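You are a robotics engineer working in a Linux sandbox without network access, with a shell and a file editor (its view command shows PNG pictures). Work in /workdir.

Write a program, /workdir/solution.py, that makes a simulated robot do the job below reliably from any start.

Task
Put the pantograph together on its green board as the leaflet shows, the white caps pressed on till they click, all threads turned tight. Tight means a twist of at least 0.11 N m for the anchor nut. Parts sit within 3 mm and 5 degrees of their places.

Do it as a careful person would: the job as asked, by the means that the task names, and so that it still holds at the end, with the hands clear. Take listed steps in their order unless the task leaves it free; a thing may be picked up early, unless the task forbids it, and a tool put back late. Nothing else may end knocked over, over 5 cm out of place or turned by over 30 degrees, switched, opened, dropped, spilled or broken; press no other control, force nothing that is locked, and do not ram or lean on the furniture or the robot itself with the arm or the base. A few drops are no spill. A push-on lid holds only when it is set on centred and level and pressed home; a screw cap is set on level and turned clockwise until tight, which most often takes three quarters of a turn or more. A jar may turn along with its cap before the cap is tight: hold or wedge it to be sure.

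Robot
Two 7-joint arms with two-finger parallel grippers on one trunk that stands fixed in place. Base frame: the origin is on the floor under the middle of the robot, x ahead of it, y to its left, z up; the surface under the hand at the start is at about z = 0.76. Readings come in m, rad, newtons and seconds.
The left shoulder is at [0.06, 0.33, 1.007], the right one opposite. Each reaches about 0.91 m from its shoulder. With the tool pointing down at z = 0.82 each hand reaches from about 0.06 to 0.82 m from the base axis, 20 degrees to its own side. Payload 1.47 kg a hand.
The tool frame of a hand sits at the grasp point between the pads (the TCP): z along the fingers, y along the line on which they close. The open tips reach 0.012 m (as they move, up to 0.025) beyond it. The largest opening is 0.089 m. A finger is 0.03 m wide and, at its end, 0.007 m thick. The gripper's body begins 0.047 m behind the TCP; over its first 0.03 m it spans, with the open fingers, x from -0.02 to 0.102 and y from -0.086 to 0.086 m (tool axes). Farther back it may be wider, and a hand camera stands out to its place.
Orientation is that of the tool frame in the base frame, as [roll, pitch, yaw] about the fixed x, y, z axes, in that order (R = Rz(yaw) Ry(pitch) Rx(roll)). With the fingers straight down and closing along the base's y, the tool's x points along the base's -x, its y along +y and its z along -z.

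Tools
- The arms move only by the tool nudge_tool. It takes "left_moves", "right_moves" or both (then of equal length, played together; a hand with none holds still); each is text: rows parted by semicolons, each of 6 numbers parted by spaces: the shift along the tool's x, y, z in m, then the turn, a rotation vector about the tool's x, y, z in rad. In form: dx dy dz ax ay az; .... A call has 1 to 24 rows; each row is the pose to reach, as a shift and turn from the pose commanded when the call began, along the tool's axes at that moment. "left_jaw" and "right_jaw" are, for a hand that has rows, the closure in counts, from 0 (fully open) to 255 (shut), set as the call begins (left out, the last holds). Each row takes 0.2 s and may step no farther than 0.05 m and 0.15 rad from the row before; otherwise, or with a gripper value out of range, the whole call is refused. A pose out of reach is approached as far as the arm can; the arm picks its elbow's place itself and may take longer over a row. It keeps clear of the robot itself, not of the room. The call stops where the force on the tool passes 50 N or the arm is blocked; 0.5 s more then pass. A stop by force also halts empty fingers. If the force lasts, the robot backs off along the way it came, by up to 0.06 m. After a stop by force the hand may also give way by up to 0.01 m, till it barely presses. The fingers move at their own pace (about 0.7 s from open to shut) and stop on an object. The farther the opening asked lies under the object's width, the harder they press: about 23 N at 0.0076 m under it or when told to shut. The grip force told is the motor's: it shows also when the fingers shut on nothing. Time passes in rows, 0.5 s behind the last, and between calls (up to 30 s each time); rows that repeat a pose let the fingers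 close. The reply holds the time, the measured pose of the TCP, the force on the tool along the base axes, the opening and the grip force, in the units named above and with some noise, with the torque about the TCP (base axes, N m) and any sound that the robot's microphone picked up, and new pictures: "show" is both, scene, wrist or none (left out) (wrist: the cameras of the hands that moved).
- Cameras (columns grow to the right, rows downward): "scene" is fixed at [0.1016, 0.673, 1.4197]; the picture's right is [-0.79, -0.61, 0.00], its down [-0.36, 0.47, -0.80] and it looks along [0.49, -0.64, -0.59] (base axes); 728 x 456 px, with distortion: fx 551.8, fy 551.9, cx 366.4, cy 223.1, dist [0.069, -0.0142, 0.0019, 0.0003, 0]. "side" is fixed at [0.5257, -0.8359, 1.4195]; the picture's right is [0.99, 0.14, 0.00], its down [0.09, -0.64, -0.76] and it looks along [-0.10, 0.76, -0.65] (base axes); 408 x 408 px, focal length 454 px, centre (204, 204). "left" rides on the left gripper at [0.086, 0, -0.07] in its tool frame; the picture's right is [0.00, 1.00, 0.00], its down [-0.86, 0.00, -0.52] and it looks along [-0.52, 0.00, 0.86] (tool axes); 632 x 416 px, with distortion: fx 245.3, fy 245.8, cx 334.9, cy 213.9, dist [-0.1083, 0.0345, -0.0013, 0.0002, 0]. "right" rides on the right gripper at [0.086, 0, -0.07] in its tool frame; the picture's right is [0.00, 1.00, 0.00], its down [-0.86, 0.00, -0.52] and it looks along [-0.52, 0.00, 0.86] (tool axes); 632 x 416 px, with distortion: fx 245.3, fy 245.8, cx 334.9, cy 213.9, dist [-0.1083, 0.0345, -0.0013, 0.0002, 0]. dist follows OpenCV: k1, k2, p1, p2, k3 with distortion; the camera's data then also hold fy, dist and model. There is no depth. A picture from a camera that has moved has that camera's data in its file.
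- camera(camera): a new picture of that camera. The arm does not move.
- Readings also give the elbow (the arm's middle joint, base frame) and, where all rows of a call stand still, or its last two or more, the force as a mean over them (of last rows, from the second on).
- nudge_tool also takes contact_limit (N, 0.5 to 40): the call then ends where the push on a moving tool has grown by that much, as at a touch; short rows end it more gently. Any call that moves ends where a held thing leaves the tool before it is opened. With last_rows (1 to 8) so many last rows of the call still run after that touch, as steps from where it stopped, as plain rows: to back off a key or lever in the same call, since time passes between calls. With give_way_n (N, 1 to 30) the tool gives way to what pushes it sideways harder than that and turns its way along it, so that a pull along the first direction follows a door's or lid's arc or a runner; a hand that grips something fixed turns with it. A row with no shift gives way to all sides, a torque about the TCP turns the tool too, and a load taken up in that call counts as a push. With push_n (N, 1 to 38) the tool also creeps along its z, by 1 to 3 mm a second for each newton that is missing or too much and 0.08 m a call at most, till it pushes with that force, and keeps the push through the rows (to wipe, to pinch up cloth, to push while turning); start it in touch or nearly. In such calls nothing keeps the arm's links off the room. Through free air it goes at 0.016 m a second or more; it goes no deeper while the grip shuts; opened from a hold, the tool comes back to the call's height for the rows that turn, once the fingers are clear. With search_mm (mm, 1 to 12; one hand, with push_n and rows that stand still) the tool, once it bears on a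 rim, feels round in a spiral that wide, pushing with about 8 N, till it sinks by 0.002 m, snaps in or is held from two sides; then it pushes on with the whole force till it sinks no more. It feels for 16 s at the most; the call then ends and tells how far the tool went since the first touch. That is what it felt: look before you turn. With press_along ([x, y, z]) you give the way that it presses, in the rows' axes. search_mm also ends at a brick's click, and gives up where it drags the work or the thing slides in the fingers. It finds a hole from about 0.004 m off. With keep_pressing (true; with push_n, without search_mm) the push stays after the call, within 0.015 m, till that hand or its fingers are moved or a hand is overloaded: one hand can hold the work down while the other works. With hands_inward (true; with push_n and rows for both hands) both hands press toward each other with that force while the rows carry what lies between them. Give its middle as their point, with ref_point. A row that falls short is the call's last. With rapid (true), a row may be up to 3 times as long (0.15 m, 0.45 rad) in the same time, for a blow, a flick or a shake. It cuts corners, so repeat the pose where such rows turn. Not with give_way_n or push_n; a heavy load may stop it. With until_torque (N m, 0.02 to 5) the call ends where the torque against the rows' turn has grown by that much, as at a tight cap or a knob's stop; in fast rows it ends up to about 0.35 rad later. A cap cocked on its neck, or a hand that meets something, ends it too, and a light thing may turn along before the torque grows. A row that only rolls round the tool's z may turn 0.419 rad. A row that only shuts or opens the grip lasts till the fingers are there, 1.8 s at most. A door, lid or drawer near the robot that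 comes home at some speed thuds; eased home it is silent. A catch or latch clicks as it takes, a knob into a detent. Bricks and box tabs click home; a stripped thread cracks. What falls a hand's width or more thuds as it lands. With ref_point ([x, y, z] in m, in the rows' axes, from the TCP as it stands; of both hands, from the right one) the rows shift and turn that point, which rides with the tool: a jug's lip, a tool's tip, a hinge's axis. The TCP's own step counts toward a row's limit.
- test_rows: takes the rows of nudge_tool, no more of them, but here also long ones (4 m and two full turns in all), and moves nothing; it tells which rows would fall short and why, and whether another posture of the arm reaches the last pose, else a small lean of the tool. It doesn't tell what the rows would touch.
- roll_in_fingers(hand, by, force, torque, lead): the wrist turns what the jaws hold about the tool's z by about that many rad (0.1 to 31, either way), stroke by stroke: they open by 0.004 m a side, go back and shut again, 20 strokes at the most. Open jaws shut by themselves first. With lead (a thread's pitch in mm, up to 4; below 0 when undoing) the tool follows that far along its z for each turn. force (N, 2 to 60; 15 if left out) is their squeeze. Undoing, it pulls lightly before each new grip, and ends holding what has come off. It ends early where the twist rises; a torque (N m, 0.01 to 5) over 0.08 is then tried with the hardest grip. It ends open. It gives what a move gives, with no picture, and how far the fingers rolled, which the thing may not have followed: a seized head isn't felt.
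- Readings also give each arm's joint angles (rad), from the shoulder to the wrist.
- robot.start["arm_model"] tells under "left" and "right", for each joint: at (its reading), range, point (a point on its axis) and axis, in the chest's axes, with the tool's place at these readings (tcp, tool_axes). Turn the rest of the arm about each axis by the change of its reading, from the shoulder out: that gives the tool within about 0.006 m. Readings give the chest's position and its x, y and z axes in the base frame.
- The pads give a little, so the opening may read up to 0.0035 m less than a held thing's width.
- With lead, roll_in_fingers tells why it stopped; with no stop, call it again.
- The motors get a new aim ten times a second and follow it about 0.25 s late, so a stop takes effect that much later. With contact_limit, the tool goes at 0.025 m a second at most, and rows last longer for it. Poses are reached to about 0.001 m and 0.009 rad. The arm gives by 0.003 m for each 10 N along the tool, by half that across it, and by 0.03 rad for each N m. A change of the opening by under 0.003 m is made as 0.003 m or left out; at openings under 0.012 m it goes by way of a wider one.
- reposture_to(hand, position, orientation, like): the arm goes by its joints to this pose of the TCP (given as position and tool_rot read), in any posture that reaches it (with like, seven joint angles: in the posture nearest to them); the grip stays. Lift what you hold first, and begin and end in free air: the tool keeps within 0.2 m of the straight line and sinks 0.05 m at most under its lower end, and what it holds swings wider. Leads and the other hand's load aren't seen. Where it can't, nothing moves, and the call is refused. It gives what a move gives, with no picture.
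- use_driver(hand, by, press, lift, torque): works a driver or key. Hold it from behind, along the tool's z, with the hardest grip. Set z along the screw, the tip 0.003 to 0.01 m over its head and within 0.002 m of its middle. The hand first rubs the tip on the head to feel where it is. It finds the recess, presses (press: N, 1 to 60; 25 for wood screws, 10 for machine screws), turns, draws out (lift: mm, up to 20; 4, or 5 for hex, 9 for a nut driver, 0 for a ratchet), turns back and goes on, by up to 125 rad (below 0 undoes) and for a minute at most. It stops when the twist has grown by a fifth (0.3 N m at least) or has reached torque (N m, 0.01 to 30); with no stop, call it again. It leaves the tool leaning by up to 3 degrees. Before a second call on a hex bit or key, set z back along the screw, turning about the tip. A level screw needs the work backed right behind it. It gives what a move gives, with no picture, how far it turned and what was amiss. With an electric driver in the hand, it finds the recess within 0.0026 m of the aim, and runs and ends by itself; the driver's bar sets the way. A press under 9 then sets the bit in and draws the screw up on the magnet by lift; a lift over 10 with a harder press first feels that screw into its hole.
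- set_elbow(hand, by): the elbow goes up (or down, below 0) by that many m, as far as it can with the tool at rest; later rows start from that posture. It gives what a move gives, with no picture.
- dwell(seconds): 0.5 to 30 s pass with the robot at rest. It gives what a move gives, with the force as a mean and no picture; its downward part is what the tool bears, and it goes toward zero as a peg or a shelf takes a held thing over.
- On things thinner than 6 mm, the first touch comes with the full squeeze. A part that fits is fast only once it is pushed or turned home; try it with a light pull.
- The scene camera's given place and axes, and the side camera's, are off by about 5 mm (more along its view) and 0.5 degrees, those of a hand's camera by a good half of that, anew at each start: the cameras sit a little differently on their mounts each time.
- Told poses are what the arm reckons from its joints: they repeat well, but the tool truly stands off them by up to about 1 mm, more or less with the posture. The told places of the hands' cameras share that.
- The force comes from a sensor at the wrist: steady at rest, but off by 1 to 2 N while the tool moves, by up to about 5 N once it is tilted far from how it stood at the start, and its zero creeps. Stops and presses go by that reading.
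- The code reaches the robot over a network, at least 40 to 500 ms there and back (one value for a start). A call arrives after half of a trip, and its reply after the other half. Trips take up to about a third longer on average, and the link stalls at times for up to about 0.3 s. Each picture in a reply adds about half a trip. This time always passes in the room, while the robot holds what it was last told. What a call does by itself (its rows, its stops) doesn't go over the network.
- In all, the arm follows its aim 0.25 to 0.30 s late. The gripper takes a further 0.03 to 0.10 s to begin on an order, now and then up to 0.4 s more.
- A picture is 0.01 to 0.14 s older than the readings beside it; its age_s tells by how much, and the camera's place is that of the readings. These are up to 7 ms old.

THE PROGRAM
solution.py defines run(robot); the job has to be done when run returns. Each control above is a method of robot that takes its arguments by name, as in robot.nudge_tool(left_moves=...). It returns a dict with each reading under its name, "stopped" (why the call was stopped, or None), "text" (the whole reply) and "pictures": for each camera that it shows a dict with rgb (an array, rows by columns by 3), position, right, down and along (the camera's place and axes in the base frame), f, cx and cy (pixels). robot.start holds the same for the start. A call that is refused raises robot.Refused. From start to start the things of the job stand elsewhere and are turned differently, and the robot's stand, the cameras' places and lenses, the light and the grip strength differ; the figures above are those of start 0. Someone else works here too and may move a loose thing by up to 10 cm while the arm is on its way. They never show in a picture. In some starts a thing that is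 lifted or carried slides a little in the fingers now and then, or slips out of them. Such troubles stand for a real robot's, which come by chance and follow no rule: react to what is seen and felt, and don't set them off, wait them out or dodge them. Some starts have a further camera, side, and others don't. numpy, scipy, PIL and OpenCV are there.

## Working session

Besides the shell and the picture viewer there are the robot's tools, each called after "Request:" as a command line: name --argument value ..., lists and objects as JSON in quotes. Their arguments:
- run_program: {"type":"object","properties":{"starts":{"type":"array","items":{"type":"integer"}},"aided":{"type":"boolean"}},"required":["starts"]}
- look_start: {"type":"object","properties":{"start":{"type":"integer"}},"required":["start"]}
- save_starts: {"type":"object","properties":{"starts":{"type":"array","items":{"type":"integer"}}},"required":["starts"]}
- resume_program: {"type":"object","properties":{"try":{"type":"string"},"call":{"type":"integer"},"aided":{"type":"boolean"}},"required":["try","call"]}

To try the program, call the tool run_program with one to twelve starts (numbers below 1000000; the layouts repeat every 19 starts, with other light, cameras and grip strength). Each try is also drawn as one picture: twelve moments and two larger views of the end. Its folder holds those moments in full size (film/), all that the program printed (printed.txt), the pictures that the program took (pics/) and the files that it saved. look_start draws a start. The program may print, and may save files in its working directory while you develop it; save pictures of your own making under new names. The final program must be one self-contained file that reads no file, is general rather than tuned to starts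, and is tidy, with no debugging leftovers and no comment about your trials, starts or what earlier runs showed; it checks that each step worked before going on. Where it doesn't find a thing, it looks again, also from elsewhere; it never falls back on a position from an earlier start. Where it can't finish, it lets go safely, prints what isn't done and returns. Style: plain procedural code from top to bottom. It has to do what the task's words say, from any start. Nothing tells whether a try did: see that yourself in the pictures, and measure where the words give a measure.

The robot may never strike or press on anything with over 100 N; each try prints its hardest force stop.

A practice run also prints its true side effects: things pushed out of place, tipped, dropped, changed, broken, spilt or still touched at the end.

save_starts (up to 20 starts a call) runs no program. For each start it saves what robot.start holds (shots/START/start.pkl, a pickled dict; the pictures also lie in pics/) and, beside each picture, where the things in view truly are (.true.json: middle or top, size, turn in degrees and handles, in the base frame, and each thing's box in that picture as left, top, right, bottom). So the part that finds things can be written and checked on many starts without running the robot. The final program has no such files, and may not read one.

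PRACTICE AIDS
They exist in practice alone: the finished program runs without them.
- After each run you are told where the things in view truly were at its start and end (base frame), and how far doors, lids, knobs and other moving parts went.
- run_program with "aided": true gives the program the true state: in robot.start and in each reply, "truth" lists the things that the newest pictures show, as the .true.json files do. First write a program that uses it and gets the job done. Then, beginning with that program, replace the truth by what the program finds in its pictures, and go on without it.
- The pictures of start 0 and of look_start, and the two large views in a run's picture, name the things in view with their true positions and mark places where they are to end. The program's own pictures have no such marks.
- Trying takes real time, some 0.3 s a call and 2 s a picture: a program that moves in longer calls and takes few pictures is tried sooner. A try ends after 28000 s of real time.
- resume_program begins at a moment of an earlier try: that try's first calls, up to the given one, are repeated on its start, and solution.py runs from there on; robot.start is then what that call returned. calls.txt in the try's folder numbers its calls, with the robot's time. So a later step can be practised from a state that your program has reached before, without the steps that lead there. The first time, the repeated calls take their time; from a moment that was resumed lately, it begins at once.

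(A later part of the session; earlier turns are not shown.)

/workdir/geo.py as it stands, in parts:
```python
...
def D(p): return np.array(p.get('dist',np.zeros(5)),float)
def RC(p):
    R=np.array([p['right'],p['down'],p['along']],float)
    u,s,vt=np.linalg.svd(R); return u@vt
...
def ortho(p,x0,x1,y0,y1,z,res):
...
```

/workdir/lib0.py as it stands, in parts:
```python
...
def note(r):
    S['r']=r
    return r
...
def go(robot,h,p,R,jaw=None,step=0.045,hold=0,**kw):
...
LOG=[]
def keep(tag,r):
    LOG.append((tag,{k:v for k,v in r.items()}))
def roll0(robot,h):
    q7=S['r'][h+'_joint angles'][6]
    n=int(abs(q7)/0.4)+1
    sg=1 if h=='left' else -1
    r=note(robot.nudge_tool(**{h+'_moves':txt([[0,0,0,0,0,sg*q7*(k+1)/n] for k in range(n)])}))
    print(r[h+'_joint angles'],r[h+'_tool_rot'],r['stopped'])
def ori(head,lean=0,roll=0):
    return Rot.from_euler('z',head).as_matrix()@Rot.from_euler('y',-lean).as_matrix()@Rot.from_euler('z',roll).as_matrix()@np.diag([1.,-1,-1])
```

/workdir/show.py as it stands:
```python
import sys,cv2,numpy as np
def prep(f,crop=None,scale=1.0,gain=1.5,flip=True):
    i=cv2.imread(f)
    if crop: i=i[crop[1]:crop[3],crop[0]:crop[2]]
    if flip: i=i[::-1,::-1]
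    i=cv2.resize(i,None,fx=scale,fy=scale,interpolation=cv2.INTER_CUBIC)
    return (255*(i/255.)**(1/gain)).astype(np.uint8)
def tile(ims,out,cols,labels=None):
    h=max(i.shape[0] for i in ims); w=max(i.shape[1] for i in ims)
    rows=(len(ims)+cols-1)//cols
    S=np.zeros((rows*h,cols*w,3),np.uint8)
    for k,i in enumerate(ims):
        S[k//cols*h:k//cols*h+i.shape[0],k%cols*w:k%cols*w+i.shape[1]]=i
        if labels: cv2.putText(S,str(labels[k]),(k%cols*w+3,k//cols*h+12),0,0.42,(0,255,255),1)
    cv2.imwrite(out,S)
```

View /workdir/v/a.png

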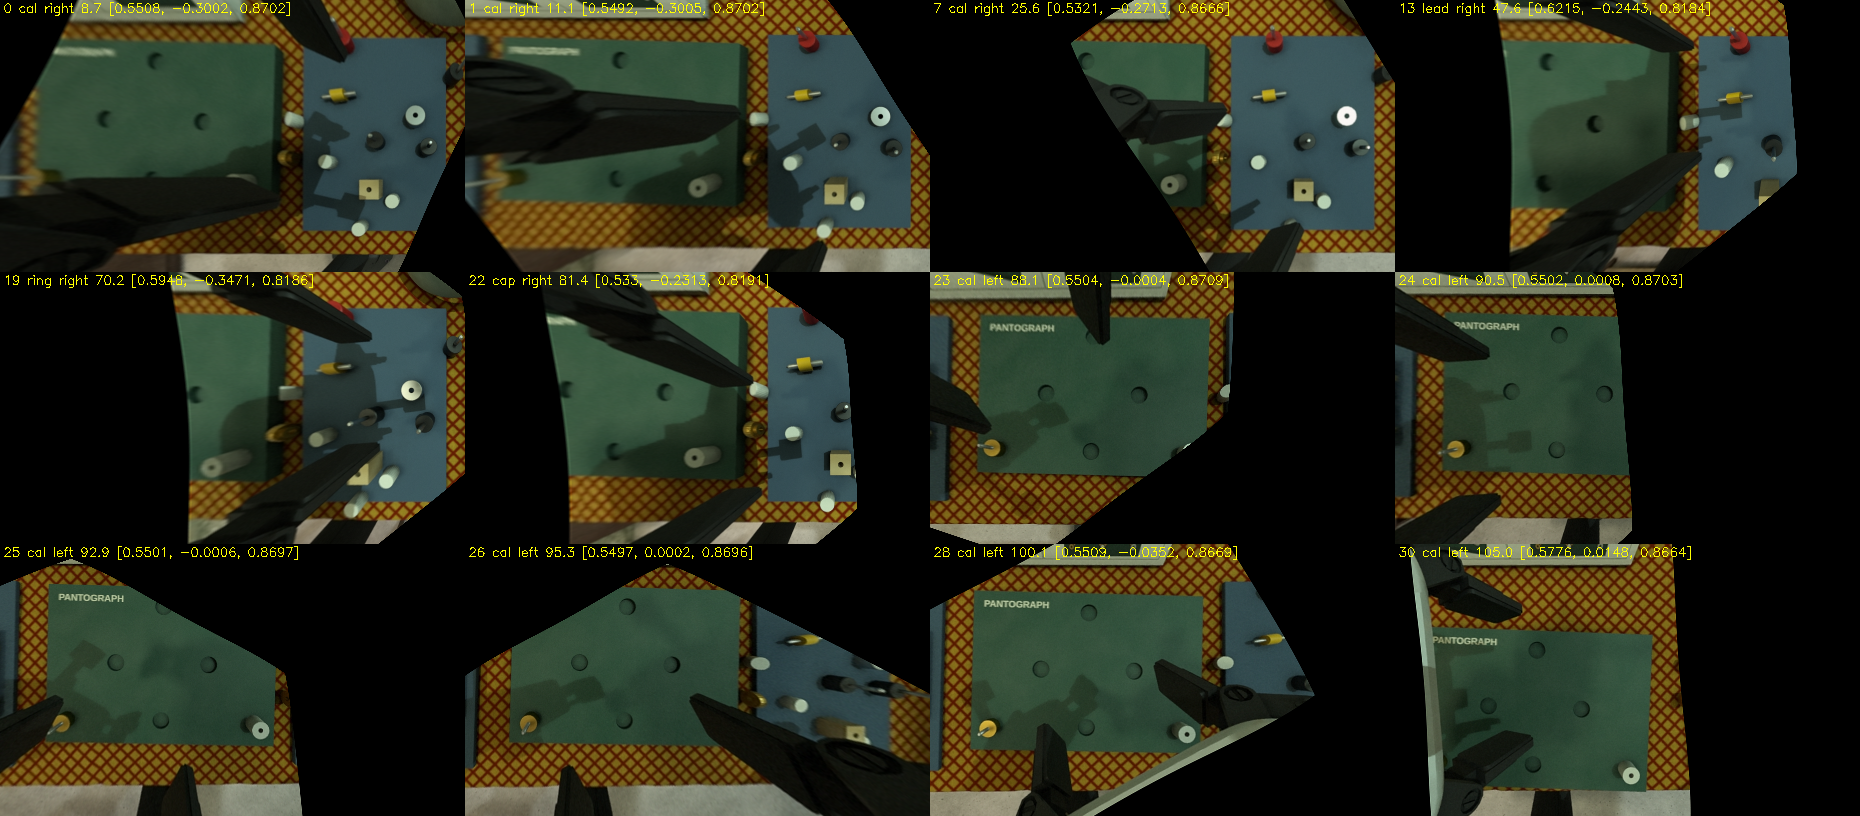

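```bash
cd /workdir; python3 - <<'E'
from geo import *
from show import *
np.set_printoptions(precision=5,suppress=True,linewidth=150)
L=pickle.load(open('cal0.pkl','rb'))
A=[]
for tag,r in L:
    h=list(r['pictures'])[0]; p=r['pictures'][h]
    R=Rot.from_euler('xyz',r[h+'_tool_rot']).as_matrix()
    A.append(np.r_[R.T@(p['position']-r[h+'_position']),R.T@p['along'],R.T@p['right']])
A=np.array(A);print(A.mean(0),A.std(0))
p=L[25][1]['pictures']['left']
o=ortho(p,0.46,0.72,-0.21,0.16,0.772,0.0003)
cv2.imwrite('v/a.png',(255*(o[:,:,::-1]/255.)**0.7).astype(np.uint8))
E
```

```text
[ 0.08636 -0.00011 -0.07016 -0.51689 -0.00029  0.85605 -0.00023  1.00001  0.00021] [0.00036 0.00038 0.0003  0.00086 0.00066 0.00053 0.00067 0.00003 0.00075]
```

View /workdir/v/a.png

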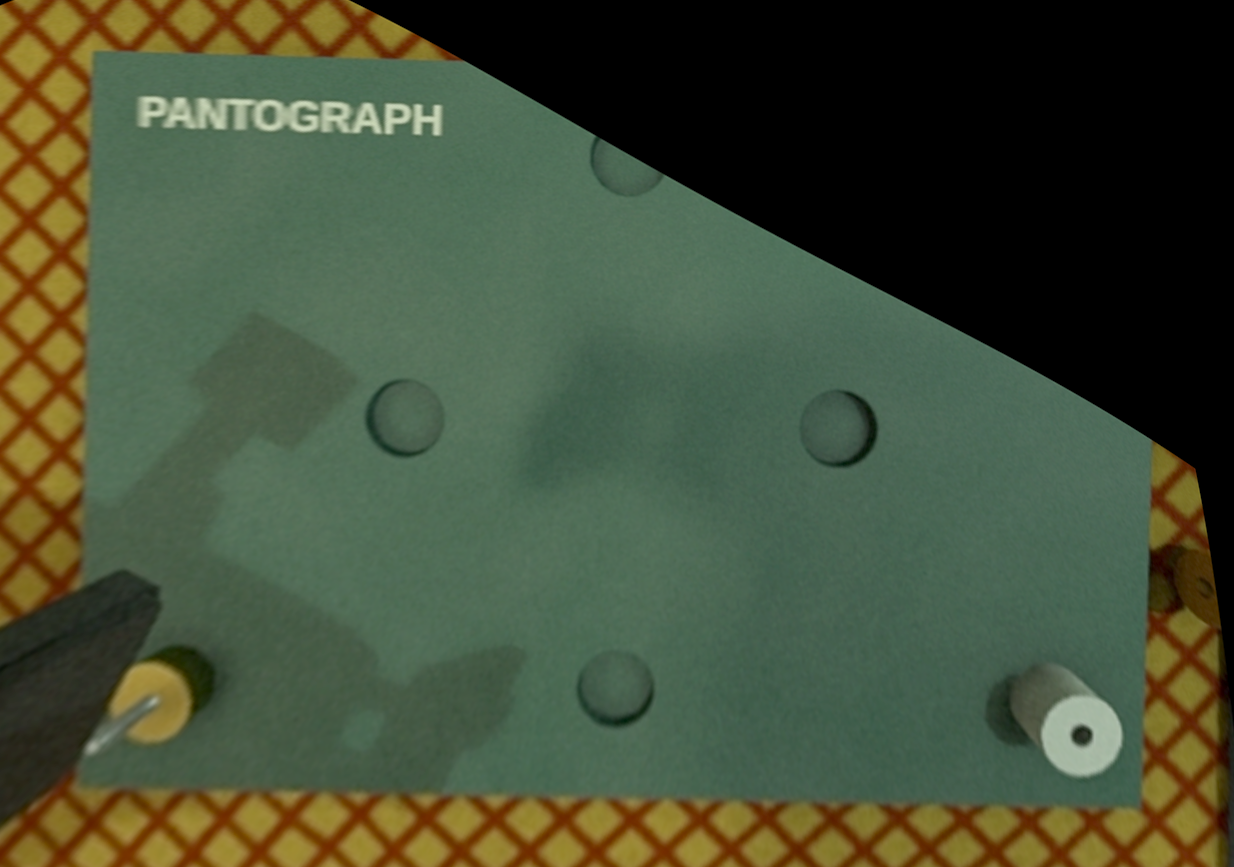

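```bash
cd /workdir; python3 - <<'E'
from geo import *
np.set_printoptions(precision=2,suppress=True,linewidth=150)
L=pickle.load(open('cal0.pkl','rb'))
for tag,r in L[:10]+L[23:33]:
    h=list(r['pictures'])[0]; p=r['pictures'][h]
    R=Rot.from_euler('xyz',r[h+'_tool_rot']).as_matrix()
    print(h,R.T@(p['position']-r[h+'_position'])*1000,(R.T@p['along'])*1000,R.T@p['right']*1000,p['age_s'])
E
```

```text
right [ 85.66   0.5  -70.26] [-518.38   -0.37  855.24] [  -1.27 1000.01   -0.31] 0.03
right [ 85.84  -0.34 -70.34] [-517.26   -1.1   855.76] [  -0.64 1000.03    0.91] 0.041
right [ 86.21  -0.32 -70.44] [-515.46   -0.39  856.96] [  -0.51 1000.02    0.11] 0.03
right [ 86.68  -0.07 -70.4 ] [-516.39    0.31  856.3 ] [  -0.09 1000.     -0.31] 0.022
right [ 86.6    0.32 -70.7 ] [-516.11    0.1   856.51] [ -1.4  999.99  -0.99] 0.024
right [ 86.94  -0.   -69.62] [-515.83   -0.07  856.66] [  -0.05 1000.04    0.09] 0.036
right [ 86.43  -0.51 -70.2 ] [-516.35   -0.44  856.32] [  -0.42 1000.      0.23] 0.024
right [ 86.22  -0.28 -70.52] [-517.1    -0.38  855.89] [  -1.09 1000.02   -0.28] 0.043
right [ 86.8   -0.13 -70.29] [-517.19    0.81  855.9 ] [   0.53 1000.     -0.59] 0.033
right [ 86.44  -0.46 -70.53] [-516.91   -0.93  856.07] [  -0.1  1000.      0.99] 0.035
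left [ 85.64  -0.4  -69.97] [-517.94   -0.11  855.44] [ -0.81 999.97  -0.29] 0.044
left [ 86.36  -0.39 -70.  ] [-518.17   -0.83  855.3 ] [  0.17 999.99   0.89] 0.042
left [ 86.49  -0.35 -69.7 ] [-516.98   -0.07  856.  ] [  0.62 999.96   0.51] 0.031
left [ 86.51   0.25 -69.97] [-516.47   -0.33  856.24] [  -0.02 1000.02    0.29] 0.039
left [ 86.19   0.62 -69.8 ] [-515.89    1.16  856.7 ] [  -0.47 1000.03   -1.69] 0.031
left [ 86.64   0.63 -69.84] [-515.35   -0.43  856.98] [  -0.61 1000.      0.06] 0.023
left [ 86.64   0.04 -69.78] [-517.23   -1.21  855.8 ] [ -1.17 999.95   0.84] 0.045
left [ 86.39  -0.5  -69.98] [-516.79   -0.74  856.19] [  -1.12 1000.04    0.19] 0.027
left [ 86.51   0.55 -69.94] [-515.93    1.69  856.7 ] [   0.4  1000.08   -1.7 ] 0.051
left [ 86.61  -0.45 -69.89] [-516.24   -0.42  856.51] [   0.09 1000.04    0.61] 0.043
```

```bash
cd /workdir; cat > ba.py <<'E'
from geo import *
from scipy.optimize import least_squares
from scipy.ndimage import map_coordinates
np.set_printoptions(precision=3,suppress=True,linewidth=170)
CAMT=np.array([0.086,0,-0.07]); s_,c_=np.sin(np.arctan2(0.517,0.856)),np.cos(np.arctan2(0.517,0.856))
CAMR=np.array([[0,1,0],[-c_,0,-s_],[-s_,0,c_]])
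def mkview(r,mode='cam'):
    h=list(r['pictures'])[0]; p=dict(r['pictures'][h]); p['hand']=h
    if mode=='tool':
        R=Rot.from_euler('xyz',r[h+'_tool_rot']).as_matrix()
        p['R0']=CAMR@R.T; p['t0']=np.array(r[h+'_position'])+R@CAMT
    else: p['R0']=RC(p); p['t0']=np.array(p['position'])
    p['lin']=cv2.GaussianBlur(p['rgb'].astype('f'),(0,0),0.7)
    return p
def cam(p,m):
    R=Rot.from_rotvec(m[3:]).as_matrix()@p['R0']; t=p['t0']+p['R0'].T@m[:3]
    return R,t
def pj(p,R,t,X):
    c=(X-t)@R.T; z=np.maximum(c[:,2],1e-3)
    x=c[:,0]/z;y=c[:,1]/z;r2=np.minimum(x*x+y*y,5);k=D(p);g=1+k[0]*r2+k[1]*r2*r2
    return np.c_[(x*g+2*k[2]*x*y+k[3]*(r2+2*x*x))*p['f']+p['cx'],(y*g+k[2]*(r2+2*y*y)+2*k[3]*x*y)*p['fy']+p['cy']]
def finger_mask():
    m=np.zeros((416,632),np.uint8)
    return m
def search(p,uv,n,rad,w=None):
    s=np.arange(-rad-1,rad+1.01,0.5)
    P=uv[:,None,:]+s[None,:,None]*n[:,None,:]
    I=cv2.remap(p['lin'],P[...,0].astype('f'),P[...,1].astype('f'),cv2.INTER_CUBIC)
    G=I[:,2:]-I[:,:-2]
    g=np.linalg.norm(G,axis=2) if w is None else G@w
    k=np.clip(np.argmax(g,1),1,g.shape[1]-2); i=np.arange(len(k))
    a,b,c=g[i,k-1],g[i,k],g[i,k+1]
    off=s[1:-1][k]+0.5*np.clip(0.5*(a-c)/np.minimum(a-2*b+c,-1e-6),-1,1)
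    return off,b,I
E
cat > ba1.py <<'E'
from ba import *
import sys
mode=sys.argv[1]
L=pickle.load(open('cal0.pkl','rb'))
V=[(mkview(r,mode),0 if i<=28 else 1) for i,(tag,r) in enumerate(L) if i!=29 and i<46]
names=['zb','hw','hl','r_rec','u_A','v_A','z_A','r_A','u_P','v_P','z_P','r_P','rh_P','u1','v1','u2','v2','u3','v3','u4','v4']
g0=dict(zb=0.772,hw=0.11,hl=0.16,r_rec=0.0115,u_A=-0.081,v_A=0.13,z_A=0.780,r_A=0.012,u_P=-0.081,v_P=-0.13,z_P=0.785,r_P=0.011,rh_P=0.003,u1=0.001,v1=0.065,u2=0.083,v2=0,u3=0.001,v3=-0.065,u4=-0.081,v4=0)
a=np.linspace(0,2*np.pi,36,endpoint=False)
def model(g,b):
    P=[];N=[];K_=[]
    s=np.linspace(-0.95,0.95,30)
    for sg in(1,-1):
        P.append(np.c_[np.full(30,sg*g['hw']),s*g['hl'],np.full(30,g['zb'])]);N.append(np.tile([sg,0,0],(30,1)));K_+=[0]*30
        P.append(np.c_[s*g['hw'],np.full(30,sg*g['hl']),np.full(30,g['zb'])]);N.append(np.tile([0,sg,0],(30,1)));K_+=[0]*30
    n=np.c_[np.cos(a),np.sin(a),0*a]
    for u,v,z,r,k in [(g['u_A'],g['v_A'],g['z_A'],g['r_A'],1),(g['u_P'],g['v_P'],g['z_P'],g['r_P'],2),(g['u_P'],g['v_P'],g['z_P'],g['rh_P'],3)]+[(g['u%d'%i],g['v%d'%i],g['zb'],g['r_rec'],4) for i in(1,2,3,4)]:
        P.append(np.array([u,v,z])+r*n);N.append(n);K_+=[k]*len(a)
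    R=Rot.from_euler('z',b[2]).as_matrix()
    return np.concatenate(P)@R.T+[b[0],b[1],0],np.concatenate(N)@R.T,np.array(K_)
def unpack(x): return dict(zip(names,x[18:])),{'left':x[:6],'right':x[6:12]},[x[12:15],x[15:18]]
x=np.r_[np.zeros(12),0.588,-0.025,-0.021,0.528,0.007,-0.035,[g0[n] for n in names]]
for it,rad in enumerate((9,7,5,4,3,2,2,2)):
    g,M,B=unpack(x); obs=[]
    for p,bi in V:
        R,t=cam(p,M[p['hand']]); P,N,K_=model(g,B[bi])
        uv=pj(p,R,t,P); T=np.cross([0,0,1],N); tv=pj(p,R,t,P+1e-4*T)-uv; nv=pj(p,R,t,P+1e-4*N)-uv
        n=np.c_[tv[:,1],-tv[:,0]]; n/=np.linalg.norm(n,axis=1,keepdims=True)+1e-12; n*=np.sign((n*nv).sum(1))[:,None]
        away=((P-t)*N).sum(1)>0
        ok=(uv[:,0]>12)&(uv[:,0]<620)&(uv[:,1]>12)&(uv[:,1]<404)&(((P-t)@R[2])>0.03)&(np.linalg.norm(P-t,axis=1)<0.3)
        ok&=np.where(K_==0,away,True)&np.where(K_==4,away,True)
        off=np.zeros(len(P));st=off.copy()
        for k,w in ((0,[0.8,-0.3,-0.5]),(1,[-0.7,-0.5,0]),(2,[-.57,-.57,-.57]),(3,[.57,.57,.57]),(4,[.57,.57,.57])):
            m=ok&(K_==k)
            if m.any():
                off[m],st[m],I=search(p,uv[m],n[m],rad if k!=3 else min(rad,4),np.array(w))
                mid=I.shape[1]//2
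                dark=I[:,0].max(1)<35 if k in(0,1,2) else I[:,-1].max(1)<35
                st[np.where(m)[0][dark]]=0
        ok&=(st>np.where(K_==4,3,6))&(np.abs(off)<rad)
        obs.append((np.where(ok)[0],(uv+off[:,None]*n)[ok],n[ok],K_[ok]))
    def res(x):
        g,M,B=unpack(x); out=[]; Ps=[model(g,b)[0] for b in B]
        for (p,bi),(i,q,n,k) in zip(V,obs):
            R,t=cam(p,M[p['hand']]); out.append(((pj(p,R,t,Ps[bi][i])-q)*n).sum(1))
        pr=(x[18:]-[g0[n] for n in names])*(3000 if it<2 else 30)
        return np.r_[np.concatenate(out),pr,x[:12]*100]
    s=least_squares(res,x,loss='cauchy',f_scale=max(0.3,rad/6),x_scale=1e-3); x=s.x
    r=res(x); print(it,len(r),np.median(np.abs(r)))
g,M,B=unpack(x)
print({k:round(v*1000,2) for k,v in g.items()}); print(M['left']*1000,M['right']*1000,B[0]*1000,B[1]*1000)
k=0
for j,((p,bi),(i,q,n,kk)) in enumerate(zip(V,obs)):
    print(j,len(i),'%.2f'%np.median(np.abs(r[k:k+len(i)])) if len(i) else '',end=' | '); k+=len(i)
pickle.dump((g,M,B),open('ba_%s.pkl'%mode,'wb'))
E
python3 ba1.py cam; echo; python3 ba1.py tool
```

```text
0 3620 0.45864029449950017
1 4061 0.23851014326220293
2 4020 0.23545283536363676
3 3947 0.22532026804395505
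4 3950 0.2188065707194179
5 3927 0.2081223923051052
6 3927 0.20441475557842792
7 3928 0.20790342235859888
{'zb': np.float64(772.26), 'hw': np.float64(110.13), 'hl': np.float64(159.93), 'r_rec': np.float64(11.67), 'u_A': np.float64(-77.11), 'v_A': np.float64(130.01), 'z_A': np.float64(781.78), 'r_A': np.float64(11.09), 'u_P': np.float64(-77.17), 'v_P': np.float64(-130.03), 'z_P': np.float64(787.03), 'r_P': np.float64(11.15), 'rh_P': np.float64(2.94), 'u1': np.float64(2.88), 'v1': np.float64(64.93), 'u2': np.float64(82.9), 'v2': np.float64(-0.23), 'u3': np.float64(2.88), 'v3': np.float64(-65.1), 'u4': np.float64(-76.97), 'v4': np.float64(0.03)}
[-1.456  1.59   0.944  1.266 -7.372 -4.392] [-0.319 -0.5    7.759  2.693  0.565 -1.624] [588.409 -25.472 -25.729] [528.749   6.894 -39.712]
0 9 0.28 | 1 76 0.16 | 2 98 0.19 | 3 71 0.16 | 4 2 0.52 | 5 82 0.15 | 6 105 0.46 | 7 67 0.32 | 8 0  | 9 78 0.49 | 10 74 0.25 | 11 0  | 12 26 0.40 | 13 29 0.15 | 14 83 0.76 | 15 106 0.23 | 16 135 0.25 | 17 0  | 18 16 0.51 | 19 11 0.19 | 20 0  | 21 84 0.12 | 22 114 0.42 | 23 178 0.18 | 24 178 0.14 | 25 244 0.13 | 26 191 0.14 | 27 228 0.23 | 28 17 0.47 | 29 229 0.19 | 30 164 0.47 | 31 108 0.16 | 32 106 0.16 | 33 107 0.36 | 34 110 0.14 | 35 138 0.28 | 36 179 0.15 | 37 193 0.26 | 38 123 0.16 | 39 55 0.25 | 40 35 0.12 | 41 0  | 42 35 0.35 | 43 11 0.23 | 44 0  | 
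0 3688 0.42707187681743797
1 4055 0.23370709850381552
2 4013 0.22773232169630736
3 3952 0.21732764206168262
4 3949 0.21039423118871958
5 3934 0.20641579750548195
6 3935 0.20526286294786705
7 3935 0.2077618340845375
{'zb': np.float64(771.23), 'hw': np.float64(110.2), 'hl': np.float64(159.99), 'r_rec': np.float64(11.67), 'u_A': np.float64(-77.06), 'v_A': np.float64(130.09), 'z_A': np.float64(780.77), 'r_A': np.float64(11.08), 'u_P': np.float64(-77.19), 'v_P': np.float64(-129.98), 'z_P': np.float64(786.11), 'r_P': np.float64(11.15), 'rh_P': np.float64(2.94), 'u1': np.float64(2.91), 'v1': np.float64(65.01), 'u2': np.float64(82.97), 'v2': np.float64(-0.05), 'u3': np.float64(2.85), 'v3': np.float64(-65.0), 'u4': np.float64(-77.05), 'v4': np.float64(0.13)}
[-1.303  0.995  1.85   0.945 -7.252 -3.885] [-0.623 -0.855  7.495  2.538 -2.195 -0.312] [587.725 -25.805 -25.145] [528.068   6.591 -38.386]
0 9 0.34 | 1 75 0.13 | 2 98 0.14 | 3 71 0.16 | 4 2 0.35 | 5 82 0.12 | 6 105 0.63 | 7 67 0.37 | 8 0  | 9 79 0.20 | 10 74 0.51 | 11 0  | 12 25 0.38 | 13 29 0.24 | 14 85 0.50 | 15 109 0.14 | 16 136 0.32 | 17 0  | 18 16 0.51 | 19 10 0.58 | 20 0  | 21 84 0.07 | 22 114 0.48 | 23 179 0.38 | 24 178 0.14 | 25 245 0.11 | 26 191 0.14 | 27 228 0.11 | 28 23 1.05 | 29 227 0.16 | 30 163 0.36 | 31 108 0.24 | 32 105 0.18 | 33 107 0.36 | 34 110 0.23 | 35 138 0.14 | 36 179 0.20 | 37 193 0.20 | 38 122 0.45 | 39 55 0.12 | 40 35 0.21 | 41 0  | 42 35 0.20 | 43 11 0.17 | 44 0  | 
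```

```bash
cd /workdir; cat lib0.py > solution.py; cat >> solution.py <<'E'
def run(robot):
    note(robot.start)
    import builtins; builtins.print=lambda *a,**k:None
    roll0(robot,'left'); roll0(robot,'right')
    rng=np.random.default_rng(0)
    for h,hd in (('left',-0.6),('right',0.55)):
        if h=='right': go(robot,'left',[0.45,0.4,0.95],ori(0))
        for ro in (-2.4,-1.6,-0.8,0,0.8,1.6,2.4):
            keep('roll',go(robot,h,[0.57,-0.02,0.89],ori(hd,0,ro),show='wrist'))
        for k,ro in enumerate(np.linspace(2.2,-2.2,22)):
            R=ori(hd+rng.uniform(-0.5,0.5),rng.uniform(-0.1,0.45),ro)
            keep('cal',go(robot,h,[0.56+rng.uniform(-0.06,0.04),-0.02+rng.uniform(-0.07,0.07),rng.uniform(0.85,0.9)],R,show='wrist'))
        for dz in (0.9,0.87,0.84,0.82):
            keep('z',go(robot,h,[0.55,-0.02,dz],ori(hd,0,0),show='wrist'))
        for j in (100,160,190,215,255,0):
            keep('jaw',go(robot,h,[0.55,-0.02,0.83],ori(hd,0,0),jaw=j,hold=4,show='wrist'))
        go(robot,h,[0.55,-0.02,0.9],ori(hd,0,0))
    pickle.dump(LOG,open('log.pkl','wb'))
E
```

```text
(no output)
```

Request:
run_program --starts '[19]' --aided true

```text
start 19: the program ran to its end; ended at 157 s after 83 calls; force stops 0; side effects: none; picture: runs/007_start19/film.png
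truly, at the start (base frame, m): setting board middle [0.588, -0.025, 0.778], turned -91.0 degrees; pivot foot middle [0.654, -0.432, 0.778], turned 52.0 degrees; pivot foot middle [0.555, -0.394, 0.782], turned -88.0 degrees; pivot foot middle [0.563, -0.325, 0.782], turned 91.0 degrees; tracer foot middle [0.695, -0.282, 0.782], turned 74.0 degrees; long arm middle [0.579, 0.363, 0.776], turned -2.0 degrees; long arm middle [0.577, 0.313, 0.776], turned -2.0 degrees; short arm middle [0.576, 0.263, 0.776], turned -2.0 degrees; short arm middle [0.575, 0.213, 0.776], turned -2.0 degrees; lead holder middle [0.624, -0.274, 0.773], turned 8.0 degrees; ring weight middle [0.596, -0.377, 0.771], turned 175.0 degrees; pivot cap middle [0.592, -0.213, 0.77], turned 93.0 degrees; pivot cap middle [0.448, -0.304, 0.772], turned 22.0 degrees; pivot cap middle [0.535, -0.261, 0.772], turned 90.0 degrees; pivot cap middle [0.484, -0.347, 0.772], turned 88.0 degrees; anchor nut middle [0.54, -0.209, 0.77], turned -1.0 degrees
truly, at the end (base frame, m): setting board middle [0.588, -0.025, 0.778], turned -91.0 degrees; pivot foot middle [0.654, -0.432, 0.778], turned 52.0 degrees; pivot foot middle [0.555, -0.394, 0.782], turned -88.0 degrees; pivot foot middle [0.563, -0.325, 0.782], turned 91.0 degrees; tracer foot middle [0.695, -0.282, 0.782], turned 74.0 degrees; long arm middle [0.579, 0.363, 0.776], turned -2.0 degrees; long arm middle [0.577, 0.313, 0.776], turned -2.0 degrees; short arm middle [0.576, 0.263, 0.776], turned -2.0 degrees; short arm middle [0.575, 0.213, 0.776], turned -2.0 degrees; lead holder middle [0.624, -0.274, 0.773], turned 8.0 degrees; ring weight middle [0.596, -0.377, 0.771], turned 175.0 degrees; pivot cap middle [0.592, -0.213, 0.77],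 turned 93.0 degrees; pivot cap middle [0.448, -0.304, 0.772], turned 22.0 degrees; pivot cap middle [0.535, -0.261, 0.772], turned 90.0 degrees; pivot cap middle [0.484, -0.347, 0.772], turned 88.0 degrees; anchor nut middle [0.54, -0.209, 0.77], turned -1.0 degrees
```

```bash
cd /workdir; cp $(ls -d runs/* | tail -1)/log.pkl cal19.pkl; cat > ba2.py <<'E'
from ba import *
import sys
mode=sys.argv[1]; hand=sys.argv[2]; intr=int(sys.argv[3])
L=pickle.load(open('cal19.pkl','rb'))
V=[mkview(r,mode) for tag,r in L if tag!='jaw' and hand in r['pictures']]
g=dict(zb=0.772,hw=0.11,hl=0.16,r_rec=0.01165,u_A=-0.077,v_A=0.13,z_A=0.7815,r_A=0.0111,u_P=-0.077,v_P=-0.13,z_P=0.7868,r_P=0.0111,rh_P=0.003,u1=0.003,v1=0.065,u2=0.083,v2=0,u3=0.003,v3=-0.065,u4=-0.077,v4=0)
src=open('ba1.py').read(); exec(src[src.index('a=np.linspace'):src.index('def unpack')])
f0=[V[0][k] for k in('f','fy','cx','cy')]; d0=V[0]['dist'].copy()
def setin(x):
    for p in V:
        p['f']=f0[0]*(1+x[9]);p['fy']=f0[1]*(1+x[9]);p['cx']=f0[2]+x[10]*245;p['cy']=f0[3]+x[11]*245;p['dist']=d0+np.r_[x[12],x[13],0,0,0]
x=np.r_[np.zeros(6),0.588,-0.025,-0.025,np.zeros(5)]
DV=np.zeros((len(V),6))
def camv(j,x,dv=None):
    R,t=cam(V[j],x[:6]); dv=DV[j] if dv is None else dv
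    return R@Rot.from_rotvec(-dv[3:]).as_matrix(),t+dv[:3]
def observe(rad):
    obs=[]
    for j,p in enumerate(V):
        R,t=camv(j,x); P,N,K_=model(g,x[6:9])
        uv=pj(p,R,t,P); T=np.cross([0,0,1],N); tv=pj(p,R,t,P+1e-4*T)-uv; nv=pj(p,R,t,P+1e-4*N)-uv
        n=np.c_[tv[:,1],-tv[:,0]]; n/=np.linalg.norm(n,axis=1,keepdims=True)+1e-12; n*=np.sign((n*nv).sum(1))[:,None]
        away=((P-t)*N).sum(1)>0
        ok=(uv[:,0]>12)&(uv[:,0]<620)&(uv[:,1]>12)&(uv[:,1]<404)&(((P-t)@R[2])>0.03)&(np.linalg.norm(P-t,axis=1)<0.33)
        ok&=np.where(K_==0,away,True)&np.where(K_==4,away,True)
        off=np.zeros(len(P));st=off.copy()
        for k,w in ((0,[0.8,-0.3,-0.5]),(1,[-0.7,-0.5,0]),(2,[-.57,-.57,-.57]),(3,[.57,.57,.57]),(4,[.57,.57,.57])):
            m=ok&(K_==k)
            if m.any():
                off[m],st[m],I=search(p,uv[m],n[m],rad if k!=3 else min(rad,4),np.array(w))
                dark=I[:,0].max(1)<35 if k in(0,1,2) else I[:,-1].max(1)<35
                st[np.where(m)[0][dark]]=0
        ok&=(st>np.where(K_==4,3,6))&(np.abs(off)<rad)
        obs.append((np.where(ok)[0],(uv+off[:,None]*n)[ok],n[ok],K_[ok]))
    return obs
for it,rad in enumerate((9,7,5,4,3,2,2)):
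    obs=observe(rad)
    def res(x):
        setin(x); out=[]; Ps=model(g,x[6:9])[0]
        for j,(i,q,n,k) in enumerate(obs):
            R,t=camv(j,x); out.append(((pj(V[j],R,t,Ps[i])-q)*n).sum(1))
        return np.r_[np.concatenate(out),x[:6]*100,x[9:]*(1 if intr else 1e6)]
    s=least_squares(res,x,loss='cauchy',f_scale=max(0.3,rad/6),x_scale=1e-3); x=s.x
r=res(x); print(mode,hand,len(r),'med',np.median(np.abs(r)),x*1000)
if len(sys.argv)>4:
  Ps=model(g,x[6:9])[0]; allr=[]
  LL=[r for tag,r in L if tag!='jaw' and hand in r['pictures']]
  for j,(i,q,n,k) in enumerate(obs):
    def rj(dv):
        R,t=camv(j,x,dv); return np.r_[((pj(V[j],R,t,Ps[i])-q)*n).sum(1),dv[:3]*300,dv[3:]*300]
    s=least_squares(rj,np.zeros(6),loss='cauchy',f_scale=0.3,x_scale=1e-3)
    o=mkview(LL[j],'tool'); c=mkview(LL[j],'cam')
    allr.append(s.x)
    if j<14 or j>28: print(j,len(i),'%.2f'%np.median(np.abs(s.fun)),s.x*1000,'cam-tool',(c['t0']-o['t0'])*1000,Rot.from_matrix(c['R0'].T@o['R0']).as_rotvec()*1000)
  print('std',np.std(allr,0)*1000)
E
for h in left right; do for m in cam tool; do for i in 0 1; do python3 ba2.py $m $h $i; done; done; done; python3 ba2.py cam left 0 1;  python3 ba2.py tool left 0 1 | tail -1
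```

```text
cam left 6990 med 0.34497633701805086 [ -1.112  -0.758   4.029   2.354  -0.796   2.056 587.47  -26.878 -23.829  -0.     -0.      0.     -0.     -0.   ]
cam left 7002 med 0.3387541624871302 [ -1.454  -0.643   5.318  -0.288  -0.099   1.751 587.506 -26.87  -23.76   -6.122  -2.422  -1.881  -0.9    -0.045]
tool left 6971 med 0.3749012454800626 [ -1.351  -1.049   3.99    2.707  -1.265   0.052 587.752 -26.008 -25.496  -0.     -0.      0.      0.      0.   ]
tool left 6970 med 0.3615416490202023 [ -1.749  -1.027   5.743  -1.532  -0.416  -0.061 587.782 -25.993 -25.271  -7.935  -2.872  -3.939  -2.68    1.173]
cam right 7222 med 0.31580956769866186 [ -2.595   1.776  -2.689  -3.743  -2.984  -1.545 588.3   -25.337 -25.014   0.     -0.      0.     -0.     -0.   ]
cam right 7215 med 0.30846446925699667 [ -2.997   1.644  -4.268  -1.333  -2.535  -1.765 588.266 -25.311 -24.874   8.313  -2.432   1.53   -1.371   0.961]
tool right 7206 med 0.30802958842672856 [ -2.568   1.897  -3.274  -3.754  -2.877  -2.308 587.93  -25.192 -25.52    0.     -0.      0.     -0.     -0.   ]
tool right 7204 med 0.3050974863997227 [ -2.882   1.773  -4.595  -1.56   -2.339  -2.59  587.9   -25.178 -25.526   6.97   -2.093   1.37   -0.798   0.404]
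cam left 6990 med 0.34497633701805086 [ -1.112  -0.758   4.029   2.354  -0.796   2.056 587.47  -26.878 -23.829  -0.     -0.      0.     -0.     -0.   ]
0 294 0.13 [-0.107 -1.287 -0.009  7.61  -3.977  0.218] cam-tool [-0.159 -0.763 -0.197] [ 0.102  0.721 -0.88 ]
1 194 0.12 [-0.246 -0.702 -0.006  1.247  0.29  -0.479] cam-tool [-0.06  -1.404  0.059] [-0.098  0.142  0.409]
2 210 0.12 [-0.018 -0.699 -0.53   2.087  0.545  0.482] cam-tool [ 0.145 -1.168  0.072] [0.183 1.207 1.03 ]
3 271 0.11 [-0.042 -0.049 -0.36   0.329 -0.35   0.665] cam-tool [ 0.338 -0.77   0.072] [-0.245  1.442  0.802]
4 207 0.11 [-0.538  0.034  0.148  0.663 -2.672  0.277] cam-tool [ 0.429 -0.523 -0.143] [-1.299  2.191 -0.588]
5 272 0.14 [-0.543  0.191 -0.557  1.863  1.015  0.539] cam-tool [ 0.191 -0.795  0.1  ] [-1.106  0.756 -0.935]
6 211 0.12 [-0.806 -0.929  0.038  1.046 -1.938  0.558] cam-tool [ 0.09  -0.419  0.245] [ 1.072  1.301 -0.827]
7 207 0.12 [-0.582 -1.315  0.546  1.89  -3.161 -0.368] cam-tool [-0.01  -0.471 -0.044] [-1.582  1.005  0.946]
8 141 0.10 [-0.2   -0.003 -0.142  3.732 -0.373  0.249] cam-tool [-0.311 -0.798  0.089] [0.431 0.977 0.041]
9 200 0.11 [ 0.145 -0.081  0.39   1.473 -0.779 -0.785] cam-tool [ 0.092 -0.693  0.04 ] [ 0.05   0.368 -0.171]
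10 198 0.14 [-0.742 -1.112 -0.409 -0.506 -1.294 -2.431] cam-tool [ 0.109 -0.559  0.471] [ 0.811  0.65  -0.994]
11 202 0.12 [-0.399  0.299  0.107  0.126 -1.647 -0.849] cam-tool [-0.039 -0.698  0.128] [0.256 0.849 0.345]
12 270 0.13 [ 0.662 -0.572  1.136  1.221 -3.579  0.012] cam-tool [ 0.094 -0.482  0.035] [-0.411  0.066 -1.123]
13 202 0.13 [-0.302 -0.189  0.115  0.889 -1.499 -0.236] cam-tool [ 0.32  -0.612  0.062] [-0.364  2.255 -0.336]
29 270 0.11 [ 0.141 -0.058  0.073  0.465 -0.432 -0.101] cam-tool [-0.084 -0.7   -0.027] [-1.686  0.787  0.778]
30 169 0.14 [-0.723  0.237 -2.321  1.788  1.726  0.757] cam-tool [ 0.067 -0.906 -0.1  ] [ 0.096  1.082 -1.094]
31 217 0.11 [ 0.029  0.983  0.316 -2.155 -0.846 -2.088] cam-tool [ 0.382 -0.996 -0.128] [-0.387  0.984 -1.453]
32 161 0.13 [-0.457  0.403 -0.739  0.818 -0.226 -0.131] cam-tool [ 0.298 -1.075 -0.2  ] [ 0.481  1.625 -0.935]
std [0.33  0.559 0.549 1.702 1.494 0.99 ]
std [0.319 0.467 0.575 1.403 1.263 1.325]
```

```bash
cd /workdir; cat lib0.py > solution.py; cat >> solution.py <<'E'
def run(robot):
    note(robot.start)
    import builtins; builtins.print=lambda *a,**k:None
    roll0(robot,'left'); roll0(robot,'right')
    rng=np.random.default_rng(0)
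    for h,hd in (('left',-0.6),('right',0.55)):
        if h=='right': go(robot,'left',[0.45,0.4,0.95],ori(0))
        for ro in (-2.4,-1.6,-0.8,0,0.8,1.6,2.4):
            keep('roll',go(robot,h,[0.57,-0.02,0.89],ori(hd,0,ro),hold=3,show='wrist'))
        for k,ro in enumerate(np.linspace(2.2,-2.2,22)):
            R=ori(hd+rng.uniform(-0.5,0.5),rng.uniform(-0.1,0.45),ro)
            keep('cal',go(robot,h,[0.56+rng.uniform(-0.06,0.04),-0.02+rng.uniform(-0.07,0.07),rng.uniform(0.85,0.9)],R,hold=3,show='wrist'))
        for dz in (0.9,0.87,0.84,0.82):
            keep('z',go(robot,h,[0.55,-0.02,dz],ori(hd,0,0),hold=3,show='wrist'))
        for k in range(3):
            r=robot.camera(camera=h); keep('z',r)
        for j in (100,160,190,215,255,0):
            keep('jaw',go(robot,h,[0.55,-0.02,0.83],ori(hd,0,0),jaw=j,hold=4,show='wrist'))
        go(robot,h,[0.55,-0.02,0.9],ori(hd,0,0))
    pickle.dump(LOG,open('log.pkl','wb'))
E
```

```text
(no output)
```

Request:
run_program --starts '[19]'

```text
start 19: the program ran to its end; ended at 181 s after 89 calls; force stops 0; side effects: none; picture: runs/008_start19/film.png
truly, at the start (base frame, m): setting board middle [0.588, -0.025, 0.778], turned -91.0 degrees; pivot foot middle [0.654, -0.432, 0.778], turned 52.0 degrees; pivot foot middle [0.555, -0.394, 0.782], turned -88.0 degrees; pivot foot middle [0.563, -0.325, 0.782], turned 91.0 degrees; tracer foot middle [0.695, -0.282, 0.782], turned 74.0 degrees; long arm middle [0.579, 0.363, 0.776], turned -2.0 degrees; long arm middle [0.577, 0.313, 0.776], turned -2.0 degrees; short arm middle [0.576, 0.263, 0.776], turned -2.0 degrees; short arm middle [0.575, 0.213, 0.776], turned -2.0 degrees; lead holder middle [0.624, -0.274, 0.773],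 turned 8.0 degrees; ring weight middle [0.596, -0.377, 0.771], turned 175.0 degrees; pivot cap middle [0.592, -0.213, 0.77], turned 93.0 degrees; pivot cap middle [0.448, -0.304, 0.772], turned 22.0 degrees; pivot cap middle [0.535, -0.261, 0.772], turned 90.0 degrees; pivot cap middle [0.484, -0.347, 0.772], turned 88.0 degrees; anchor nut middle [0.54, -0.209, 0.77], turned -1.0 degrees
truly, at the end (base frame, m): setting board middle [0.588, -0.025, 0.778], turned -91.0 degrees; pivot foot middle [0.654, -0.432, 0.778], turned 52.0 degrees; pivot foot middle [0.555, -0.394, 0.782], turned -88.0 degrees; pivot foot middle [0.563, -0.325, 0.782], turned 91.0 degrees; tracer foot middle [0.695, -0.282, 0.782], turned 74.0 degrees; long arm middle [0.579, 0.363, 0.776], turned -2.0 degrees; long arm middle [0.577, 0.313, 0.776], turned -2.0 degrees; short arm middle [0.576, 0.263, 0.776], turned -2.0 degrees; short arm middle [0.575, 0.213, 0.776], turned -2.0 degrees; lead holder middle [0.624, -0.274, 0.773], turned 8.0 degrees; ring weight middle [0.596, -0.377, 0.771], turned 175.0 degrees; pivot cap middle [0.592, -0.213, 0.77], turned 93.0 degrees; pivot cap middle [0.448, -0.304, 0.772], turned 22.0 degrees; pivot cap middle [0.535, -0.261, 0.772], turned 90.0 degrees; pivot cap middle [0.484, -0.347, 0.772], turned 88.0 degrees; anchor nut middle [0.54, -0.209, 0.77], turned -1.0 degrees
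```

```bash
cd /workdir; cp $(ls -d runs/* | tail -1)/log.pkl cal19.pkl; python3 -c "
import pickle
L=pickle.load(open('cal19.pkl','rb')); print(list(L[34][1].keys()))"; for h in left right; do for m in cam tool; do for i in 0 1; do python3 ba2.py $m $h $i; done; done; done; python3 ba2.py cam left 0 1;  python3 ba2.py tool left 0 1 | tail -1
```

```text
['stopped', 'text', 'taken', 'pictures']
cam left 7655 med 0.17262859673471384 [ -1.098  -0.764   4.132   2.184  -0.148   0.962 587.442 -26.804 -24.866   0.     -0.     -0.     -0.     -0.   ]
cam left 7657 med 0.1679669136393001 [ -1.302  -0.886   3.929   1.983   0.217   0.833 587.451 -26.807 -24.856   1.442  -1.491  -0.927  -0.414   0.179]
cam right 7767 med 0.21147070995731268 [ -2.795   1.712  -2.531  -4.013  -3.633  -1.071 588.288 -25.269 -24.226   0.     -0.     -0.      0.      0.   ]
cam right 7771 med 0.20424927622615052 [ -2.998   1.507  -2.246  -6.315  -2.877  -1.23  588.292 -25.238 -24.251  -0.894  -1.865  -3.384  -0.359   0.155]
cam left 7655 med 0.17262859673471384 [ -1.098  -0.764   4.132   2.184  -0.148   0.962 587.442 -26.804 -24.866   0.     -0.     -0.     -0.     -0.   ]
0 293 0.11 [-0.121 -0.669  0.092  3.066 -0.268 -0.239] cam-tool [-0.164 -0.832 -0.071] [ 0.501  0.798 -0.675]
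1 193 0.12 [ 0.118 -0.49   0.026  2.218  0.385 -0.685] cam-tool [-0.324 -0.997 -0.086] [ 0.238  1.19  -0.414]
2 210 0.12 [ 0.144 -0.591 -0.177  2.331  0.776  0.409] cam-tool [-0.056 -0.756  0.031] [-0.387  0.977  0.311]
3 271 0.10 [-0.212 -0.012 -0.101  0.338 -0.864  0.023] cam-tool [ 0.133 -1.025  0.029] [-0.54   2.222 -0.364]
4 205 0.12 [-0.317  0.049  0.226  0.712 -1.558 -0.39 ] cam-tool [ 0.01  -0.975 -0.127] [-0.584  0.745 -0.968]
5 272 0.11 [-0.047 -0.313  0.307  1.678 -0.408 -0.507] cam-tool [-0.09  -0.551 -0.3  ] [-1.562  0.48   0.173]
6 204 0.13 [-0.496 -0.388  0.38   2.172 -1.988  0.389] cam-tool [-0.085 -0.577 -0.128] [-0.504  1.015  0.009]
7 207 0.10 [-0.251 -0.026  0.277  1.126 -1.88   0.392] cam-tool [ 0.008 -0.612  0.117] [-1.501  2.197  0.752]
8 142 0.13 [-0.179 -0.442  0.34   1.849 -1.356  0.137] cam-tool [-0.079 -0.303 -0.044] [-0.771  2.184  0.202]
9 198 0.11 [-0.062 -0.236 -0.105  1.831 -0.467 -0.202] cam-tool [ 0.075 -0.686  0.295] [-0.48   1.027  0.037]
10 221 0.13 [-0.084 -0.088 -0.029 -0.654 -0.314 -0.34 ] cam-tool [ 0.251 -0.448 -0.094] [-0.836  0.564 -0.005]
11 207 0.11 [-0.201 -0.113  0.006  0.315 -1.505 -0.533] cam-tool [ 0.247 -0.657  0.158] [0.231 2.144 0.468]
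12 283 0.12 [-0.353 -0.063  0.019 -0.649 -1.66  -0.126] cam-tool [ 0.318 -0.711  0.066] [0.692 2.493 0.364]
13 203 0.11 [-0.154 -0.189  0.204  0.867 -0.928 -0.536] cam-tool [ 0.204 -0.449  0.075] [-0.047  1.452 -0.829]
29 270 0.11 [-0.273  0.02   0.051  0.308 -0.873  0.131] cam-tool [ 0.526 -0.783  0.028] [-0.134  1.447 -0.08 ]
30 249 0.11 [-0.068 -0.168 -0.121  0.593 -0.033 -0.024] cam-tool [ 0.126 -0.683  0.228] [-0.236  0.998 -0.145]
31 228 0.10 [-0.03  -0.094  0.149  0.176 -0.332 -0.449] cam-tool [ 0.226 -0.683 -0.172] [-0.263  1.188  0.45 ]
32 163 0.15 [-0.03   0.063  0.109  0.131 -0.88   0.303] cam-tool [ 0.299 -0.755 -0.24 ] [-0.407  2.58  -0.535]Traceback (most recent call last):
  File "/workdir/ba2.py", line 5, in <module>
    V=[mkview(r,mode) for tag,r in L if tag!='jaw' and hand in r['pictures']]
       ~~~~~~^^^^^^^^
  File "/workdir/ba.py", line 10, in mkview
    R=Rot.from_euler('xyz',r[h+'_tool_rot']).as_matrix()
                           ~^^^^^^^^^^^^^^^
KeyError: 'left_tool_rot'
Traceback (most recent call last):
  File "/workdir/ba2.py", line 5, in <module>
    V=[mkview(r,mode) for tag,r in L if tag!='jaw' and hand in r['pictures']]
       ~~~~~~^^^^^^^^
  File "/workdir/ba.py", line 10, in mkview
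    R=Rot.from_euler('xyz',r[h+'_tool_rot']).as_matrix()
                           ~^^^^^^^^^^^^^^^
KeyError: 'left_tool_rot'
Traceback (most recent call last):
  File "/workdir/ba2.py", line 5, in <module>
    V=[mkview(r,mode) for tag,r in L if tag!='jaw' and hand in r['pictures']]
       ~~~~~~^^^^^^^^
  File "/workdir/ba.py", line 10, in mkview
    R=Rot.from_euler('xyz',r[h+'_tool_rot']).as_matrix()
                           ~^^^^^^^^^^^^^^^
KeyError: 'right_tool_rot'
Traceback (most recent call last):
  File "/workdir/ba2.py", line 5, in <module>
    V=[mkview(r,mode) for tag,r in L if tag!='jaw' and hand in r['pictures']]
       ~~~~~~^^^^^^^^
  File "/workdir/ba.py", line 10, in mkview
    R=Rot.from_euler('xyz',r[h+'_tool_rot']).as_matrix()
                           ~^^^^^^^^^^^^^^^
KeyError: 'right_tool_rot'
Traceback (most recent call last):
  File "/workdir/ba2.py", line 52, in <module>
    o=mkview(LL[j],'tool'); c=mkview(LL[j],'cam')
  File "/workdir/ba.py", line 10, in mkview
    R=Rot.from_euler('xyz',r[h+'_tool_rot']).as_matrix()
                           ~^^^^^^^^^^^^^^^
KeyError: 'left_tool_rot'
Traceback (most recent call last):
  File "/workdir/ba2.py", line 5, in <module>
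    V=[mkview(r,mode) for tag,r in L if tag!='jaw' and hand in r['pictures']]
       ~~~~~~^^^^^^^^
  File "/workdir/ba.py", line 10, in mkview
    R=Rot.from_euler('xyz',r[h+'_tool_rot']).as_matrix()
                           ~^^^^^^^^^^^^^^^
KeyError: 'left_tool_rot'
```

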